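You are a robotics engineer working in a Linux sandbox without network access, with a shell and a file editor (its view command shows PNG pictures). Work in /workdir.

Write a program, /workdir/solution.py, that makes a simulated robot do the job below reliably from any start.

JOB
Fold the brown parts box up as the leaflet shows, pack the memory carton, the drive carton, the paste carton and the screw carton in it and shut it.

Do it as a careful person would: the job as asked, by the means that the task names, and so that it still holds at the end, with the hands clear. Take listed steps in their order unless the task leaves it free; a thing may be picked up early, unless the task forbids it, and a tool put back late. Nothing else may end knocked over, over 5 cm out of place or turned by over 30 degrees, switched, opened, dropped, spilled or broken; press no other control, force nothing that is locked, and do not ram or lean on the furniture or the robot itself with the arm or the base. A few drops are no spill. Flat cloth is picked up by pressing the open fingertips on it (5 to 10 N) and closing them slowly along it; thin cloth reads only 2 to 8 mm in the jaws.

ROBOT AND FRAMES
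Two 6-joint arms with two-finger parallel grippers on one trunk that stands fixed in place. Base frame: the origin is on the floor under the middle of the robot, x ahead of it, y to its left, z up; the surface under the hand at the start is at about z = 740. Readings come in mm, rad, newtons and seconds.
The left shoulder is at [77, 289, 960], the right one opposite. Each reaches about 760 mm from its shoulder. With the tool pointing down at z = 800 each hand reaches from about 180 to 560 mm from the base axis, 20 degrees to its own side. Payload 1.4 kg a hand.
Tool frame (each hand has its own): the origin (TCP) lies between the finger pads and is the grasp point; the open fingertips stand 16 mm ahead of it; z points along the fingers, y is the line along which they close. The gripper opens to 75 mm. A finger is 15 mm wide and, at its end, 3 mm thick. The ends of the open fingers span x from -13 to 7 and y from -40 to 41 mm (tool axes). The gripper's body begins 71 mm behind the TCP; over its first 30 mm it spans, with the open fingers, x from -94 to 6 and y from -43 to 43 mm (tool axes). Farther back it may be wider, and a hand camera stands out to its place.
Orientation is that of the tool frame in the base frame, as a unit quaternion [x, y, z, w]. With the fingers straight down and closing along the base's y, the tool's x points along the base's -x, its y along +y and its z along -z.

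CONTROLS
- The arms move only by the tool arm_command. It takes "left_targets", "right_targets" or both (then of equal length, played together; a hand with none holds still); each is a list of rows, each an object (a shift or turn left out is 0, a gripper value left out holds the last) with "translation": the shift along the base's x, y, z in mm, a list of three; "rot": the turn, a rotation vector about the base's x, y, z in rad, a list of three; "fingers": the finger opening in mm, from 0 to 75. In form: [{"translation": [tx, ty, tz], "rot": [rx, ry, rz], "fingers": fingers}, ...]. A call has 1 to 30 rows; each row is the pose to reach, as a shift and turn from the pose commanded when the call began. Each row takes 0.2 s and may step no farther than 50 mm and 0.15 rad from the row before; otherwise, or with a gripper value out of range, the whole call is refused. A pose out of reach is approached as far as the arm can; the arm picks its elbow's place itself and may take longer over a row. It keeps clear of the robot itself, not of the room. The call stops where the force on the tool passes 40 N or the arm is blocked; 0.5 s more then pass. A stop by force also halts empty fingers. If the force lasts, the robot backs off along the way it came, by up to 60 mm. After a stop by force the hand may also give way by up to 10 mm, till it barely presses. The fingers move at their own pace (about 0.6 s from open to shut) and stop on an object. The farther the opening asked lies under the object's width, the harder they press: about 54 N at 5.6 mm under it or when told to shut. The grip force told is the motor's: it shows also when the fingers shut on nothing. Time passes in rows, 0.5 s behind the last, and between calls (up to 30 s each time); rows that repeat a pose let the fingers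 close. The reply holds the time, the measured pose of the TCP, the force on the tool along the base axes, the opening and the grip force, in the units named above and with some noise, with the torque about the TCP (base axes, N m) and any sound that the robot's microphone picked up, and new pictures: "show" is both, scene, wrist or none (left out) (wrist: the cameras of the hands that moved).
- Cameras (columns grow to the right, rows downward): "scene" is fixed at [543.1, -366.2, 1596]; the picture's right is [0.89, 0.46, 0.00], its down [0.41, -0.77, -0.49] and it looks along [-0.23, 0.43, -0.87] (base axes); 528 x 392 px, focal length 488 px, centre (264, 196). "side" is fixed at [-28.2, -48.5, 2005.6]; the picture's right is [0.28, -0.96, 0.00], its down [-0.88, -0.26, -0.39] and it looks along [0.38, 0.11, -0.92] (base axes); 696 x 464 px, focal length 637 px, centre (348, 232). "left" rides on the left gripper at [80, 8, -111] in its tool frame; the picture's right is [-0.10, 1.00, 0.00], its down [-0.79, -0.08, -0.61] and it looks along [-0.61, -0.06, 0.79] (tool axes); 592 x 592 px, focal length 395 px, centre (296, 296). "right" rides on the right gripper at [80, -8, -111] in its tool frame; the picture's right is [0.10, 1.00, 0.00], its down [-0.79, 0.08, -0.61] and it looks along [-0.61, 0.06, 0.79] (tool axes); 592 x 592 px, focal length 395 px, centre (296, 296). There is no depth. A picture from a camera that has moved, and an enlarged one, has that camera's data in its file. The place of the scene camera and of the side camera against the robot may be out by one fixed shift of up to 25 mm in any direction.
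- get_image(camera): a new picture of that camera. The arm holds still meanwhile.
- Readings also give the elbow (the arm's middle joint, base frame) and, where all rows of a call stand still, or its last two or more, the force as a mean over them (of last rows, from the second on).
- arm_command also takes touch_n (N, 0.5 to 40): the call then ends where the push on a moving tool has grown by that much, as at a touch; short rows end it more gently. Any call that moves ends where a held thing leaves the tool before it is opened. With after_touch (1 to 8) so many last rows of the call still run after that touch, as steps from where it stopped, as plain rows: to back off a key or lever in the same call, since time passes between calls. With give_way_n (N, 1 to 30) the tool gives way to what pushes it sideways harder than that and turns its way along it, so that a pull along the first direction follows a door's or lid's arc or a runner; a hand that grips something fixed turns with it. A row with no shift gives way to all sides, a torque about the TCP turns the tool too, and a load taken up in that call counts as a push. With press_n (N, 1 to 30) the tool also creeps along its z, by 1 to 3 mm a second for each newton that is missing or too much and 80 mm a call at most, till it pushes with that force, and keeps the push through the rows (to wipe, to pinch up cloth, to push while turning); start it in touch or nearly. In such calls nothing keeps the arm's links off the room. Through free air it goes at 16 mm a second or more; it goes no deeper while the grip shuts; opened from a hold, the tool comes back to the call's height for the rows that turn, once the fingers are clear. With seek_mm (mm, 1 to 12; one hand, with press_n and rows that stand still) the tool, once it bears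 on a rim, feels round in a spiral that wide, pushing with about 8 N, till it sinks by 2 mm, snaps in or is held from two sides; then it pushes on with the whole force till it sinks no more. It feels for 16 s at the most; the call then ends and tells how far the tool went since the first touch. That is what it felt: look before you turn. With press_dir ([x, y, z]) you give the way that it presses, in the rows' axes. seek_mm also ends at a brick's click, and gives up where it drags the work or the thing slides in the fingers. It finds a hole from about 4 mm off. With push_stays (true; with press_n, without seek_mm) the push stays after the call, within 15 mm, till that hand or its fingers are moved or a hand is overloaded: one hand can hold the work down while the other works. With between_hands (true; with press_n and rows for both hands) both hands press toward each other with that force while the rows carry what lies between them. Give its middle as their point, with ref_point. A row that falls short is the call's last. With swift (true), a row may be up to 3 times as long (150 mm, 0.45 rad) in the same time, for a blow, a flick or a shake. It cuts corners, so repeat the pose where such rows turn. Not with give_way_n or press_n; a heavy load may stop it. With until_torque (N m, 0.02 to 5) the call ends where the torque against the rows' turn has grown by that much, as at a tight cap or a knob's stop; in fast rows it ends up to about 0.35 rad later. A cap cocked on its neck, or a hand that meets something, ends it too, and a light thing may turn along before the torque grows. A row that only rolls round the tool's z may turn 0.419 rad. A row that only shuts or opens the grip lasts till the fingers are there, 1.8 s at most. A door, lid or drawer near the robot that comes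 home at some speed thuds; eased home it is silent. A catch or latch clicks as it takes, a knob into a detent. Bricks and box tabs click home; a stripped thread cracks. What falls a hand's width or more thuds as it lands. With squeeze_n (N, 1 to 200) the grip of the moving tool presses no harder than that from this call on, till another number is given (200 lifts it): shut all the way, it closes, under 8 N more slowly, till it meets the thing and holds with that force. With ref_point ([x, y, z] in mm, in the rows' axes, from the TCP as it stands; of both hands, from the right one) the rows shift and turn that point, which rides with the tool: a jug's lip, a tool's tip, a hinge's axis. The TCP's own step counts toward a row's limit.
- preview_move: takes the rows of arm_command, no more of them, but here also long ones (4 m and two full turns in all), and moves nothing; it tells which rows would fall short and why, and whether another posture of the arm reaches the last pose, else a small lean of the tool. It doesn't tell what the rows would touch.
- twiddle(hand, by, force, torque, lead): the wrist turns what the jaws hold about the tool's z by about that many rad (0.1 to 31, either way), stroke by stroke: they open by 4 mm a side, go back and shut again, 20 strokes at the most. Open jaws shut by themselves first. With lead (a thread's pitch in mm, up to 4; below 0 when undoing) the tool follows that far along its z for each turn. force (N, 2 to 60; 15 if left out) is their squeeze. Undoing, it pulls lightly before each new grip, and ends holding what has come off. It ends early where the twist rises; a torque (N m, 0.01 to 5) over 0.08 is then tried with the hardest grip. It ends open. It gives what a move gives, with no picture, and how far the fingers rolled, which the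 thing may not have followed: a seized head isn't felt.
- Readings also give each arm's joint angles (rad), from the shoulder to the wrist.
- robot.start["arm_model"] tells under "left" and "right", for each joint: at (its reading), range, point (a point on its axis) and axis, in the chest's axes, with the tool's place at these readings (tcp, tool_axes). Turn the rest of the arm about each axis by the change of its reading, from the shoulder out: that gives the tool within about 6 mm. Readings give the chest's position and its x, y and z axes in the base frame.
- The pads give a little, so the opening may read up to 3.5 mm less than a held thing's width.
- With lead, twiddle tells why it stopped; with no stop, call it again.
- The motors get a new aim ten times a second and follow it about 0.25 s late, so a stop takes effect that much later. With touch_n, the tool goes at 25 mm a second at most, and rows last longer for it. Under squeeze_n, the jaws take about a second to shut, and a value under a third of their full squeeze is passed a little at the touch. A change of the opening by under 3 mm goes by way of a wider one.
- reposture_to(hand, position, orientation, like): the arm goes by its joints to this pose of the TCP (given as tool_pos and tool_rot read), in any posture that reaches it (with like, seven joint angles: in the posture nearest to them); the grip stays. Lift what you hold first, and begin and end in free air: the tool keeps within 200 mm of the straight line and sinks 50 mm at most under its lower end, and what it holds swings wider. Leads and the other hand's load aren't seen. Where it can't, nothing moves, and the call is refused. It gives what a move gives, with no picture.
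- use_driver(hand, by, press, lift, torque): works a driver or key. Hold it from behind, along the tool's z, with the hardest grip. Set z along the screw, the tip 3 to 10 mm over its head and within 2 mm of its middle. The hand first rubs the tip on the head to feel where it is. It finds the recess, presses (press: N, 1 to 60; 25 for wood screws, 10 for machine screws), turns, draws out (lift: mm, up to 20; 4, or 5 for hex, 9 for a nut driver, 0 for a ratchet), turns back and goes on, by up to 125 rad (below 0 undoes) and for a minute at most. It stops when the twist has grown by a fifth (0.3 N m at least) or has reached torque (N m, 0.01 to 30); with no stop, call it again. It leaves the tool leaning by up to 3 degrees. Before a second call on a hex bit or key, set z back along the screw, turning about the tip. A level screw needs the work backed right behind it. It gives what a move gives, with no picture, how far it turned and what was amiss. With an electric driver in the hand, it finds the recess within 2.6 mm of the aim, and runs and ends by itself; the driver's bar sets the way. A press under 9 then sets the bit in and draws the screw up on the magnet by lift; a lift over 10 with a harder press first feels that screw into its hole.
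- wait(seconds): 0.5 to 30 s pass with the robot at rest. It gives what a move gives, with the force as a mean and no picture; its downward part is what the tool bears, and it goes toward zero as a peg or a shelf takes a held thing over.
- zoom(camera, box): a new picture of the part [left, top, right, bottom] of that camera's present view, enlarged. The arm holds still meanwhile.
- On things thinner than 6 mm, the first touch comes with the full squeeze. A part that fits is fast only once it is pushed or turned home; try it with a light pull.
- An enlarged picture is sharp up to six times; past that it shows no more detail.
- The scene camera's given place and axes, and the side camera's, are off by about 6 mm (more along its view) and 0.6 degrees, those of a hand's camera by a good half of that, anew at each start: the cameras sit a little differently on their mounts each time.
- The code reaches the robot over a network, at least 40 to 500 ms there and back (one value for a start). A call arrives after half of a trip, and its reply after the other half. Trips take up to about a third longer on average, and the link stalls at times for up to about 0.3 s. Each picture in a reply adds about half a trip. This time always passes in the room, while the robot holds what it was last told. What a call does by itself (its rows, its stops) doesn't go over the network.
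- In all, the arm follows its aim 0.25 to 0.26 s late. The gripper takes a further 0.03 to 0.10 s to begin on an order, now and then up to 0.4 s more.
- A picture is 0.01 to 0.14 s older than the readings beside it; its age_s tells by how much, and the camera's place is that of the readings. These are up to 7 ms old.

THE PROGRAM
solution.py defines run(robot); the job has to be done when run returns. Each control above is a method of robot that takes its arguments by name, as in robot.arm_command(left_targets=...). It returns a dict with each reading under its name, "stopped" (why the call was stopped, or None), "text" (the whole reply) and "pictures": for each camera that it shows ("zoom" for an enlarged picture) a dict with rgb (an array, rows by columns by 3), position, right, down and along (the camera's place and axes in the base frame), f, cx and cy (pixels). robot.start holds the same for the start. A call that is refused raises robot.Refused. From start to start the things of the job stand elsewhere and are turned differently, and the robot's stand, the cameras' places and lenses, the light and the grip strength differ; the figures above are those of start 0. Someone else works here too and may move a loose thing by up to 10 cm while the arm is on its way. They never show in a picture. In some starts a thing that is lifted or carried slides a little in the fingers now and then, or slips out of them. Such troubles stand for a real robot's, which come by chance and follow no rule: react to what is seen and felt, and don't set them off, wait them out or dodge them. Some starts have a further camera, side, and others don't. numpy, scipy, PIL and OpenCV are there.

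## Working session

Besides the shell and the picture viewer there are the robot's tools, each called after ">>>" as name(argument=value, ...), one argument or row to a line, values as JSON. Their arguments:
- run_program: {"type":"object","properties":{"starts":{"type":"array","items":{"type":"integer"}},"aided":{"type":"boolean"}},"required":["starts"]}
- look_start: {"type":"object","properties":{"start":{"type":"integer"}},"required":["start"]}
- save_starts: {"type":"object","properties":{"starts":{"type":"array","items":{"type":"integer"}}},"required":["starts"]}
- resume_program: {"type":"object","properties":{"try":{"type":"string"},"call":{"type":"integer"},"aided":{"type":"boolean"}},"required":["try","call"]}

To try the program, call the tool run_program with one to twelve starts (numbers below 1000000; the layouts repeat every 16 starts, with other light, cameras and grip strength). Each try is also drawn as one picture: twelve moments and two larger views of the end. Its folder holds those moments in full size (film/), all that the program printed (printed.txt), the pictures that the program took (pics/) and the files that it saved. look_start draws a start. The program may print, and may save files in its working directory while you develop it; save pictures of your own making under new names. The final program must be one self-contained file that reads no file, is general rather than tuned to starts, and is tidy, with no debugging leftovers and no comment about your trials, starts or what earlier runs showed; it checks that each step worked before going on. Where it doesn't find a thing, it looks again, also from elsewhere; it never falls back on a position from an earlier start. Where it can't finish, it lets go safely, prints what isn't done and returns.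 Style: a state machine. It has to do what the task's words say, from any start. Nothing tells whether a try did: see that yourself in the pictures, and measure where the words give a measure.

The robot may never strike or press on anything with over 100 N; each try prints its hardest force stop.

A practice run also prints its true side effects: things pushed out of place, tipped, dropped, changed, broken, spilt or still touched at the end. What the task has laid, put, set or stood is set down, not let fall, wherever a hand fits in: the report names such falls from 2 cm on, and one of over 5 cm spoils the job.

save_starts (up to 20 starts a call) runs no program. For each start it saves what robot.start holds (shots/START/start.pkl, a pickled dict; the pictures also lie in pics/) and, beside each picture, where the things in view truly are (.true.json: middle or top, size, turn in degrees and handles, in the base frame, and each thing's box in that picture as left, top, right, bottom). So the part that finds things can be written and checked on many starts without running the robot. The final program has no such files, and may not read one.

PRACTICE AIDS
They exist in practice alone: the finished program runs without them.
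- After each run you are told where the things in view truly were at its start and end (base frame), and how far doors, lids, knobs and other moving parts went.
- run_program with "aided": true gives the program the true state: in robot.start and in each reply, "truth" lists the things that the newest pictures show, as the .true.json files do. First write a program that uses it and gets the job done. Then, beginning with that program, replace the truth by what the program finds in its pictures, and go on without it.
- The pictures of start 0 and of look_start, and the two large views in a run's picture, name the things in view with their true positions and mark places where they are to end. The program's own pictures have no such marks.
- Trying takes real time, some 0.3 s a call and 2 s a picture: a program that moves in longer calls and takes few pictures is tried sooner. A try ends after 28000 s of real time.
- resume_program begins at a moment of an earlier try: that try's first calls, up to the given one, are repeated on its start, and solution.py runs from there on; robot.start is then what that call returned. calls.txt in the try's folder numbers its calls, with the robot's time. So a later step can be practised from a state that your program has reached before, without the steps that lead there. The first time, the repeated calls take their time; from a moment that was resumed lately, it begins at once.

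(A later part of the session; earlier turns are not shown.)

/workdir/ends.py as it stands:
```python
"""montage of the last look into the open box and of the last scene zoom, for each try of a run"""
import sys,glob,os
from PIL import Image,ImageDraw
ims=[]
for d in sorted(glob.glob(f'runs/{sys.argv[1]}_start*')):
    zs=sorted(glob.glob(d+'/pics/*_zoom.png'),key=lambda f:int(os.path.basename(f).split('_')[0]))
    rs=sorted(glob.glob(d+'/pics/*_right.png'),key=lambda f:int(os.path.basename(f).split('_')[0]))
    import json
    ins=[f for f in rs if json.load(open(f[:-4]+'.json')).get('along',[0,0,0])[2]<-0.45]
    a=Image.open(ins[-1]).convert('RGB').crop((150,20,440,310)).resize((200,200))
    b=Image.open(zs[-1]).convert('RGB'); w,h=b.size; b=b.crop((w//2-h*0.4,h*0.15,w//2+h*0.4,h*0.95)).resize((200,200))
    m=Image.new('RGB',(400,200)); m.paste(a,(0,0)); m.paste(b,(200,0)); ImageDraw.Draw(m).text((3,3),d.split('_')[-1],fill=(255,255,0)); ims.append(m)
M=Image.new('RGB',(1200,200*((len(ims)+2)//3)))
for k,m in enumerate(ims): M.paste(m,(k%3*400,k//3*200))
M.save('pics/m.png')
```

```bash
cd /workdir && cmp solution.py cand_093.py && echo same && wc -l solution.py && ls src && python3 ends.py 093
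```

```text
same
2220 solution.py
a_geometry.py
b_arm.py
c_view.py
d_box.py
dev.py
e_fit.py
f_table.py
g_eyes.py
h_fold.py
i_pack.py
j_job.py
```

```bash
cd /workdir && cat src/h_fold.py
```

```text
# ---------------------------------------------------------------- folding

# How a panel is bent on the table: a point on its crease, the crease's length, the heading and distance of its edge,
# the lean of the folding hand, where the other hand holds down, and the angle, force and seconds
# of the last press. Card springs back by about two fifths, so it is bent far past upright.
# At the back wall's crease it is the box's floor that is raised.
Crease = namedtuple("Crease", "point length outward width lean hold angle force seconds")
CREASES = {
    "left side": Crease((-86.7, 32), 136, 180, 48.8, 30, (30, -50), 148, 19, 7),
    "right side": Crease((86.7, 42), 136, 0, 48.8, -30, (-30, -50), 146, 17, 7),
    "front wall": Crease((0, -71.5), 172, -90, 101.0, -28, (0, 52), 70, 1, 3),
    "wall top": Crease((-17, -123.0), 165, -90, 49.7, *[None] * 5),
    "back wall": Crease((0, 71.5), 173, -90, 144.5, -28, (-10, 215), 87, 2.5, 8),
    "left lid wing": Crease((-81.5, 210), 118, 180, 41.0, 25, (0, 148), 163, 7, 6),
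    "right lid wing": Crease((81.5, 212), 118, 0, 41.0, -28, (-25, 147), 163, 7, 6),
    "lid flap": Crease((0, 253), 153, 90, 41.0, 0, (-5, 158), 100, 5, 2),
}
FROM_FRONT = attitude(20, 45, 79)
OVER_BOX = attitude(-4, 34, 58)
FROM_ABOVE = attitude(0, 20, -20)
FROM_BACK = attitude(-90, 35, -90)
OVER_FRONT_WALL = astride(-90, -1, -28)
FLAT_FROM_FRONT = attitude(20, 55, 90)
OVER_LID = attitude(20, 35, 90)
BEHIND_LID = tip_at((0, 256, 62), attitude(0, 22, -90))
# How the lid is swung over: the stages of the left hand (see Folder.straddling) and the force of the right one.
LID_SWING = (((30, 10, 50, 0, 0, 62), 0), ((48, 20, 52, 0.5, 0, 63), 0.8), ((66, 30, 52, 1.3, 0, 66), 1.3),
             ((80, 38, 50, 2), 1.7), ((90, 44, 48, 2.5), 1.8), ((90, 54, 43, 2.7), 1.2), ((90, 65, 31, 3), 0.3))
FOLD_Y, PACK_Y = 150.0, 50.0  # there both hands reach the box's front half, or its lid


@lru_cache(maxsize=None)
def gripper_cloud(width):
    """Points along the edges of a gripper's solids."""
    return np.concatenate([np.linspace(solid[i], solid[k], int(np.linalg.norm(solid[i] - solid[k]) / 3) + 2)
                           for solid in gripper_solids(width)
                           for i in range(8) for k in range(i) if i ^ k in (1, 2, 4)])


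class Folder:
    """The hand movements that fold and shut the box. Points and forces are in the box frame."""

    def __init__(self, rig, box, eyes):
        self.rig, self.box, self.eyes = rig, box, eyes
        self.tries = 0  # how often the present step has been tried before

    def at(self, point, rot, spot=FINGERTIPS):
        return self.box.pose @ tip_at(point, rot, spot)

    def push(self, side, point, rot, force, spot=FINGERTIPS):
        tool = self.rig.raised(side, self.at(point, rot, spot), 0)
        return self.rig.arms[side].pushing(tool, self.box.pose[:3, :3] @ force, spot)

    def push_face(self, side, name, angles, point, rot, force, gap=0.0):
        """Shut fingers, their tips near a point, push on the outside of a panel that stands upright."""
        panel = panel_poses(angles)[name]
        cloud = apply(inverse(panel) @ tip_at(point, rot), gripper_cloud(0))
        inward = panel[:3, 2] * (1, 1, 0)
        depth = cloud[on_panel(name, cloud), 2].max()
        return self.push(side, point - inward * (depth + gap), rot, inward * force)

    def reached(self, side, spot=FINGERTIPS):
        return apply(inverse(self.box.pose) @ self.rig.arms[side].actual, spot)

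    def travel(self, side, target, opening):
        self.rig.travel(side, target, opening, self.box.clearance(side))

    def approach(self, side, target, opening):
        """Travel to a pose, but make sure that the box is still there before coming down."""
        rise = TABLE_Z + self.box.clearance(side) - apply(target, FINGERTIPS)[2]
        self.travel(side, self.rig.raised(side, target, max(rise, 0.0)), opening)
        self.eyes.confirm_box(OTHER[side])
        self.rig.move({side: [target]})

    @contextmanager
    def holding(self, side, point, rot, force):
        """One hand holds the card down while the other works. A raised lid is followed down, which tips the box."""
        point, angles = vec(*point, CARD), self.box.angles
        name = list(PANELS)[panel_at(point)]
        panels = [panel_poses({**angles, "back wall": wall, "lid": lid})[name]
                  for wall, lid in np.linspace((angles["back wall"] + 7, angles["lid"]), 0, 6)]
        self.approach(side, self.at(apply(panels[0], point + 6 * Z), rot), 0)
        self.rig.move({side: [self.at(apply(panel, point), rot) for panel in panels]
                       + [self.push(side, point, rot, -3 * Z), self.push(side, point - Z, rot, -force * Z)]}, step=10)
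        angles["tipped"] = int(name == "lid")
        yield
        self.eyes.retire(OTHER[side])
        self.rig.move({side: [self.at(point - Z, rot), self.at(point + 15 * Z, rot)]}, step=12)

    def touch(self, side, point, shift):
        """Set the shut fingertips on the flat blank so that they trail the wrist in a shift; leading,
        they would jam. Returns the pose at which they meet the card."""
        arm, point = self.rig.arms[side], apply(self.box.pose, (*point, 0))

        def merit(tool):
            room = min(arm.room(pose(offset) @ tool) for offset in (20 * Z, 20 * Z + shift + 25 * unit(shift)))
            return 3 * min(room, 0.15) + min(unit(apply(tool, -Arm.HAND) - point) @ unit(shift), 0.03)

        tool = max((tip_at(point, attitude(yaw, lean, yaw)) for lean in (26, 0)
                    for yaw in {"left": (-15, -55, 25), "right": (50, 95, 10)}[side]), key=merit)
        self.approach(side, pose(14 * Z) @ tool, 0)
        self.rig.move({side: [pose(-Z) @ tool]}, step=5)
        return arm.actual

    def slide(self, goal, points):
        """Slide the blank to a place under the fingertips, set at a point for each hand."""
        rig, box = self.rig, self.box
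        ends, forces = {}, {}
        for side, point in points.items():
            shift = apply(on_table(*goal) - box.pose, (*point, 0))
            ends[side] = pose(shift + 4 * unit(shift)) @ self.touch(side, point, shift)
            forces[side] = 2.6 * unit(shift) - 7 * Z
        box.place, aims = vec(*goal), dict(ends)
        for _ in range(2):
            rig.move({side: [rig.arms[side].pushing(aim, forces[side])] for side, aim in aims.items()}, step=10)
            for side, end in ends.items():
                short = apply(end, FINGERTIPS) - apply(rig.arms[side].actual, FINGERTIPS)
                aims[side] = pose(short * (1, 1, 0)) @ aims[side]
        for side in reversed(points):
            rig.lift(side, 15)

    def bring_to_bench(self):
        """One hand shifts the blank and two turn it; a locked front wall gives a handle for both."""
        box = self.box
        if box.locked and box.place[1] < FOLD_Y + 20:
            self.carry()
        elif abs(box.place[2]) < 3 or np.linalg.norm((box.place - box.bench)[:2]) > 30:
            self.slide((*box.bench[:2], box.place[2]), {"left": (0, 30)})
        else:
            front = -152 if box.angles["front wall"] + box.curl < 3 else -30
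            self.slide(box.bench, {"left": (0, 175), "right": (0, front)})

    def pry(self, name):
        """Raise a flat panel's edge a little: one finger presses beside its crease while the other
        squeezes its edge, and the hand rolls."""
        rig, arm, crease = self.rig, self.rig.arms["left"], CREASES[name]
        outward, opening = level(crease.outward), crease.width + 9
        # The arm gives way toward its shoulder, so for a panel on the far side the fingers start farther out and down.
        far = max(outward[0], 0)
        point, drop = vec(*crease.point, 0) - (7 - 2 * far) * outward, (1.85, 1.6, 2.1)[self.tries % 3] + 0.4 * far
        rot = max((astride(crease.outward, camera, 0, np.degrees(2.2 / opening)) for camera in (-1, 1)),
                  key=lambda rot: arm.room(self.at(point + outward * opening / 2, rot)))
        inner = -np.sign(rot[:, 1] @ outward)
        spot = (0, inner * (opening / 2 + 1.5), TIP)
        self.approach("left", self.at(point + 10 * Z, rot, spot), opening)
        rig.move({"left": [self.push("left", point, rot, -force * Z, spot) for force in (0, 0, 10, 23)]}, step=5)
        axis = self.box.pose[:3, :3] @ np.cross(outward, Z)
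        for _ in range(3):
            # The outer fingertip has to hang beside the edge without bearing on the table.
            excess = inner * opening * arm.actual[2, 1] - drop
            if abs(excess) > 0.2:
                rig.move({"left": [about(apply(arm.actual, spot), turn(axis, np.degrees(excess / opening))) @ arm.aim]})
        rig.move({"left": [crease.width - 8]}, squeeze_n=14)
        if arm.width > crease.width - 1:
            spot, gripping = (0, inner * (arm.width / 2 + 3), TIP), arm.actual
            rig.move({"left": [arm.pushing(about(apply(gripping, spot), turn(axis, angle)) @ gripping, -25 * Z, spot)
                               for angle in np.linspace(0, 29, 10)[1:]]})
            rig.wait(3)
        rig.move({"left": [opening + 4]})
        rig.lift("left", 15)

    def stroke(self, side, name, rot):
        """Bend a panel over with the pad of the outer finger, hold it there and let it back."""
        rig, crease = self.rig, CREASES[name]
        outward, hinge, opening = level(crease.outward), vec(*crease.point, CARD / 2), 75 if name == "back wall" else 56
        spot = (-5 * np.sign(crease.lean), np.sign(rot[:, 1] @ outward) * opening / 2, TIP)
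        begin = self.box.angles[name]

        def arc(angle, force=None, beyond=0.0):
            radial = outward * cosd(angle) + Z * sind(angle)
            onward = Z * cosd(angle) - outward * sind(angle)
            radius = crease.width + beyond - (np.interp(angle, (20, 50, 85), (0, 4, 12)) if begin < 40 else 12)
            if force is None:
                moment = crease.length * (0.6 + angle / 90) * np.interp(angle, (0.8 * begin, 1.7 * begin + 1), (0.2, 1))
                load = onward * moment / crease.width - radial * np.interp(angle, (20, 45, 80), (4.5, 3, 0))
            else:
                load = force * (onward - 0.05 * radial)
            return self.push(side, hinge + radius * radial - onward * CARD / 2, rot, load, spot)

        if begin < 40:
            edge = hinge * (1, 1, 0) + outward * crease.width * cosd(begin)
            self.travel(side, self.at(edge + 7 * outward + 8 * Z, rot, spot), opening)
            rig.move({side: [self.at(edge + 7 * outward, rot, spot),
                             self.push(side, edge + 7 * outward - 4 * Z, rot, -4 * Z, spot)]}, step=6)
            edge[2] = np.clip(self.reached(side, spot)[2], -6, 4)
            rig.move({side: [self.push(side, edge, rot, -5 * Z - 4.5 * outward, spot)]}, step=8)
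            rig.move({side: [self.push(side, edge + 5 * Z, rot, -4.5 * outward, spot)]}, step=2.5)
            begin = 10
        else:
            self.travel(side, arc(begin - 28, 0, 12), opening)
        way = [arc(angle) for angle in np.arange(begin, crease.angle - 8, 10)]
        rig.move({side: way + [arc(crease.angle, crease.force)]}, step=12)
        lever = self.reached(side, spot) - hinge
        if abs(heading((lever @ outward, lever[2])) - crease.angle) < 14:
            self.box.angles[name] = 0.6 * crease.angle
        rig.wait(crease.seconds)
        free = max(0.55 * crease.angle - 15, 15)
        rig.move({side: [arc(crease.angle - 10, 0.3 * crease.force)]
                  + [arc(angle, 0) for angle in np.linspace(crease.angle - 22, free + 5, 4)] + [arc(free, 0, 14)]},
                 step=16)

    def raise_panel(self, name):
        if self.box.angles[name] < 4:
            self.pry(name)
        else:
            with self.holding("right", CREASES[name].hold, OVER_BOX if "lid" in name else FROM_FRONT, 25):
                self.stroke("left", name, astride(CREASES[name].outward, 1, CREASES[name].lean, 6))

    def fold_ear(self, name):
        """Push an ear round, low down, until it nearly meets its side wall."""
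        side, rot, distance = {"left back ear": ("left", attitude(60, 25, -75), 42),
                               "right back ear": ("left", attitude(95, 28, -85), 48),
                               "left front ear": ("right", attitude(-40, 32, 90), 42),
                               "right front ear": ("right", attitude(-60, 25, 60), 48)}[name]
        wall = PANELS[name][0]
        corner = np.sign(PANELS[name][3][0]) * (97.7, 68 + distance)

        def pushing(angle, force=0.0, gap=0.0):
            angles = {wall: 86, name: angle}
            point = apply(panel_poses(angles)[name], (*corner, 0))
            point[2] = np.interp(angle, (40, 90), (11, 21))
            return self.push_face(side, name, angles, point, rot, force, gap)

        hold = ("right", (-30, -50), FROM_FRONT, 22) if side == "left" else ("left", (0, 52), FROM_BACK, 22)
        begin = self.box.angles[name]
        with self.holding(*hold):
            self.travel(side, pushing(max(begin, -20) - 5, 0, 10), 0)
            if begin < 20:
                self.rig.move({side: [pushing(angle, 1) for angle in (0, 15, 35)]}, step=8, rest=8)
                begin = 20
            self.rig.move({side: [pushing(begin)] + [pushing(angle, 0.8) for angle in np.linspace(begin + 15, 160, 9)]},
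                          step=14)
            self.rig.wait(4)
            self.rig.move({side: [pushing(angle) for angle in (135, 110, 85, 60)]}, step=20)
        self.box.angles.update({wall: 80, name: 90})

    def raise_front_wall(self):
        """Crease the front wall, and set the side walls upright so that it can pass over their ears."""
        with self.holding("left", CREASES["front wall"].hold, FROM_BACK, 22):
            if self.box.angles["front wall"] < 18:
                self.stroke("right", "front wall", astride(-90, -1, CREASES["front wall"].lean, 6))
                self.box.angles.update({"front wall": 28, "wall top": 4, "inner wall": 6})
            for name, spot, rot in (("right side", (124.7, -58, 0), attitude(-70, 32, 68)),
                                    ("left side", (-124.7, -50, 0), attitude(105, 20, 20))):
                if self.box.angles[name] < 86:
                    clear, upright = (
                        self.push_face("right", name, {name: angle}, apply(panel_poses({name: angle})[name], spot),
                                       rot, force, gap)
                        for angle, force, gap in ((76, 0, 8), (93, 1.5 + self.tries / 2, 0)))
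                    self.travel("right", clear, 0)
                    self.rig.move({"right": [upright, upright, upright, clear]}, step=5)

    def roll_front_wall(self):
        """Roll the front wall over the ears and pinch it flat, then drive its tabs into the slots."""
        rig, rot, opening = self.rig, OVER_FRONT_WALL, 50
        spot = (3, np.sign(rot[1, 1]) * (opening / 2 + 1.5), TIP)
        push = partial(self.push, "right")

        def rolling(wall, curl, gap=0.0):
            panel = panel_poses({"front wall": wall, "wall top": curl / 2, "inner wall": curl / 2})["inner wall"]
            edge, face, top = apply(panel, ((0, -172.7, 0), (0, -161.5, -gap), (0, -124, CARD / 2)))
            share = np.interp(wall + curl, (70, 110), (0, 1))
            point = (1 - share) * (edge - (0, 4 + gap, 12)) + share * face
            ahead = 0 if gap else np.interp(curl, (0, 50, 90, 140), (1.5, 2, 1, -1))
            moment = np.interp(curl, (0, 48, 180), (24, 155, 303))
            lever = point - top
            down = 0 if curl < 45 else np.clip((moment - ahead * lever[2]) / max(lever[1], 20), 0, 14)
            return push(point, rot, vec(0, ahead, -down), spot)

        stages = ((30, 8), (45, 15), (60, 22), (75, 32), (84, 45), (86, 55), (87, 70), (87, 85), (88, 100),
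                  (88, 115), (89, 135))
        wall, curl = self.box.angles["front wall"], self.box.curl
        with self.holding("left", CREASES["front wall"].hold, FROM_BACK, 22):
            if curl > 60:
                self.right_front_wall()
                wall = 88
            else:
                self.travel("right", rolling(wall - 6, curl - 10, 8), opening)
            way = [(rolling(max(wall, a), max(curl, b)), opening) for a, b in stages if a > wall or b > curl]
            rig.move({"right": way + [rolling(*stages[-1])]}, step=11)
            rig.move({"right": [(push((0, -57, 22), rot, vec(0, 1, -5)), 36),
                                (push((0, -62, 12), rot, vec(0, 1, -2)), 24)]}, step=4)
            for width in (19, 16, 13, 10, 7, 0):
                rig.move({"right": [(push((0, max(width, 10) / 2 - 73, 12), rot, Y), width)]}, step=4, rest=2)
            rig.move({"right": [26, 26, self.at((0, -68, 24), rot)]}, step=10)
            self.drive_tabs(0)
        self.box.angles.update(ROLLED)

    def right_front_wall(self):
        """Push a front wall that has sprung back half rolled upright with one finger, and bring the other over it."""
        rot = astride(-90, -1, -28, np.clip(130 - self.box.curl, 15, 36))

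        def pushing(wall, opening, force):
            spot = (3, -np.sign(rot[1, 1]) * opening / 2, TIP)
            point = apply(panel_poses({"front wall": wall})["front wall"], (0, -112, 0))
            return self.push("right", point, rot, force * Y, spot), opening

        begin = self.box.angles["front wall"]
        self.travel("right", pose(-16 * self.box.pose[:3, 1]) @ pushing(begin, 75, 0)[0], 75)
        self.rig.move({"right": [pushing(begin, 75, 0), pushing(90, 75, 4), pushing(90, 42, 4)]}, step=8)

    def drive_tabs(self, u):
        """Pinch the front wall lightly and wipe its inner side down, so that the tabs click in."""
        self.rig.move({"right": [0]}, squeeze_n=12)
        self.rig.move({"right": [self.push("right", (u, -68, 14), OVER_FRONT_WALL, -22 * Z)]}, step=3, rest=2)
        self.rig.move({"right": [self.at((u, -68, 16), OVER_FRONT_WALL), 26, 26]})

    def lock_tabs(self):
        u = (-35, 20, 0)[self.tries % 3]
        self.approach("right", self.at((u, -66, 24), OVER_FRONT_WALL), 34)
        self.rig.move({"right": [self.at((u, -68, 12), OVER_FRONT_WALL), 0, 0, 26, 26,
                                 self.at((u, -68, 24), OVER_FRONT_WALL)]}, step=6)
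        self.drive_tabs(u)

    def carry(self):
        """Take the box by its locked front wall and stand it on its floor at the bench.

        Only the left hand can match the slope of a tipped box; the right one then draws back for it.
        """
        rig, box, grip = self.rig, self.box, tip_at((0, -68, 23), astride(-90, -1, -22))
        side = "left" if box.tipped else "right"
        floors = [on_table(*place) @ panel_poses({**box.angles, "tipped": share})["floor"]
                  for place, share in zip(np.linspace(box.place, box.bench, 8), np.linspace(box.tipped, 0, 8))]
        self.approach(side, floors[0] @ pose(36 * Z) @ grip, 30)
        if box.tipped:
            rig.move({"right": [pose(-70 * Y) @ rig.arms["right"].aim]})
        rig.move({side: [floors[0] @ grip]})
        rig.move({side: [0]}, squeeze_n=30)
        box.place, box.angles["tipped"] = box.bench.copy(), 0
        rig.move({side: [floor @ grip for floor in floors[1:]]}, step=15, swing=5)
        rig.move({side: [30, 30]})
        rig.lift(side, 45)
        self.eyes.retire(side)

    def raise_back_wall(self):
        """Hold the lid down and tip the box up onto its back wall. It stays tipped, with the lid on the table."""
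        with self.holding("left", CREASES["back wall"].hold, FROM_ABOVE, 25):
            self.stroke("right", "back wall", astride(-90, -1, CREASES["back wall"].lean, 6))
            self.rig.lift("right", 85)

    def straddling(self, wall, lid, lean, force, backing=0.0, distance=68):
        """The open left hand: one fingertip presses on the lid, the other backs the back wall."""
        panel = panel_poses({"back wall": wall, "lid": lid})["lid"]
        target = self.push("left", apply(panel, (0, 121 + distance, 0)), attitude(0, lean, -90),
                           panel[:3, 2] * force, (0, -38.5, TIP))
        return self.rig.arms["left"].pushing(target, -backing * self.box.pose[:3, 1], (0, 37.5, 8))

    def stopping(self, force, gap=0.0):
        """The right hand as a stop for the box, against its front wall."""
        return self.push("right", (0, -75 - gap, 42), FLAT_FROM_FRONT, force * Y)

    def tuck_flap(self):
        """Bend the flap in with the right hand while both hands bring the lid down."""
        def bending(lid, flap, force, gap=0.0):
            panel = panel_poses({"back wall": 90, "lid": lid, "lid flap": flap})["lid flap"]
            load = panel[:3, 2] * force
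            return (self.straddling(90, lid, 96 - lid, 2, load[1] - 0.7),
                    self.push("right", apply(panel, (0, 280, -2 - gap)), FLAT_FROM_FRONT, load))

        self.rig.move({"right": [self.stopping(0, 30), self.at((0, -105, 100), FLAT_FROM_FRONT),
                                 bending(65, 55, 0, 6)[1]]})
        for stages in (((65, 60, 1), (66, 80, 4), (67, 106, 7)),
                       ((72, 105, 6.5), (77, 103, 5.5), (80, 98, 3), (81, 95, 0))):
            self.rig.move(dict(zip(HANDS, zip(*(bending(*stage) for stage in stages)))), step=8)
        self.rig.move({"right": [self.at((0, -85, 80), FLAT_FROM_FRONT)]})

    def press_lid(self):
        self.rig.move({"right": [self.at((0, -45, 95), OVER_LID)]})
        self.rig.move({"right": [self.push("right", (0, -45, 53), OVER_LID, -(4 + 2 * self.tries) * Z)]}, step=6)
        self.rig.lift("left", 40)
        self.rig.wait(10)
        self.rig.lift("right", 40)

    def shut(self):
        """Swing the lid over till its wings are in, tuck its flap in and press it home."""
        over_front = self.at((0, -85, 100), OVER_LID)
        if self.box.gape > 14:
            self.approach("right", self.stopping(0, 8), 0)
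            self.travel("left", self.box.pose @ BEHIND_LID, 0)
            self.rig.move({"left": [self.straddling(*LID_SWING[0][0]), 25, 50, 75]}, step=12)
            self.rig.move({"left": [self.straddling(*stage) for stage, _ in LID_SWING],
                           "right": [self.stopping(force) for _, force in LID_SWING]}, step=12)
            self.tuck_flap()
            self.rig.move({"right": [over_front]})
        else:
            self.approach("right", over_front, 0)
        self.press_lid()
        self.eyes.retire("right")
        self.eyes.retire("left")
        self.box.angles.update(SHUT)
```

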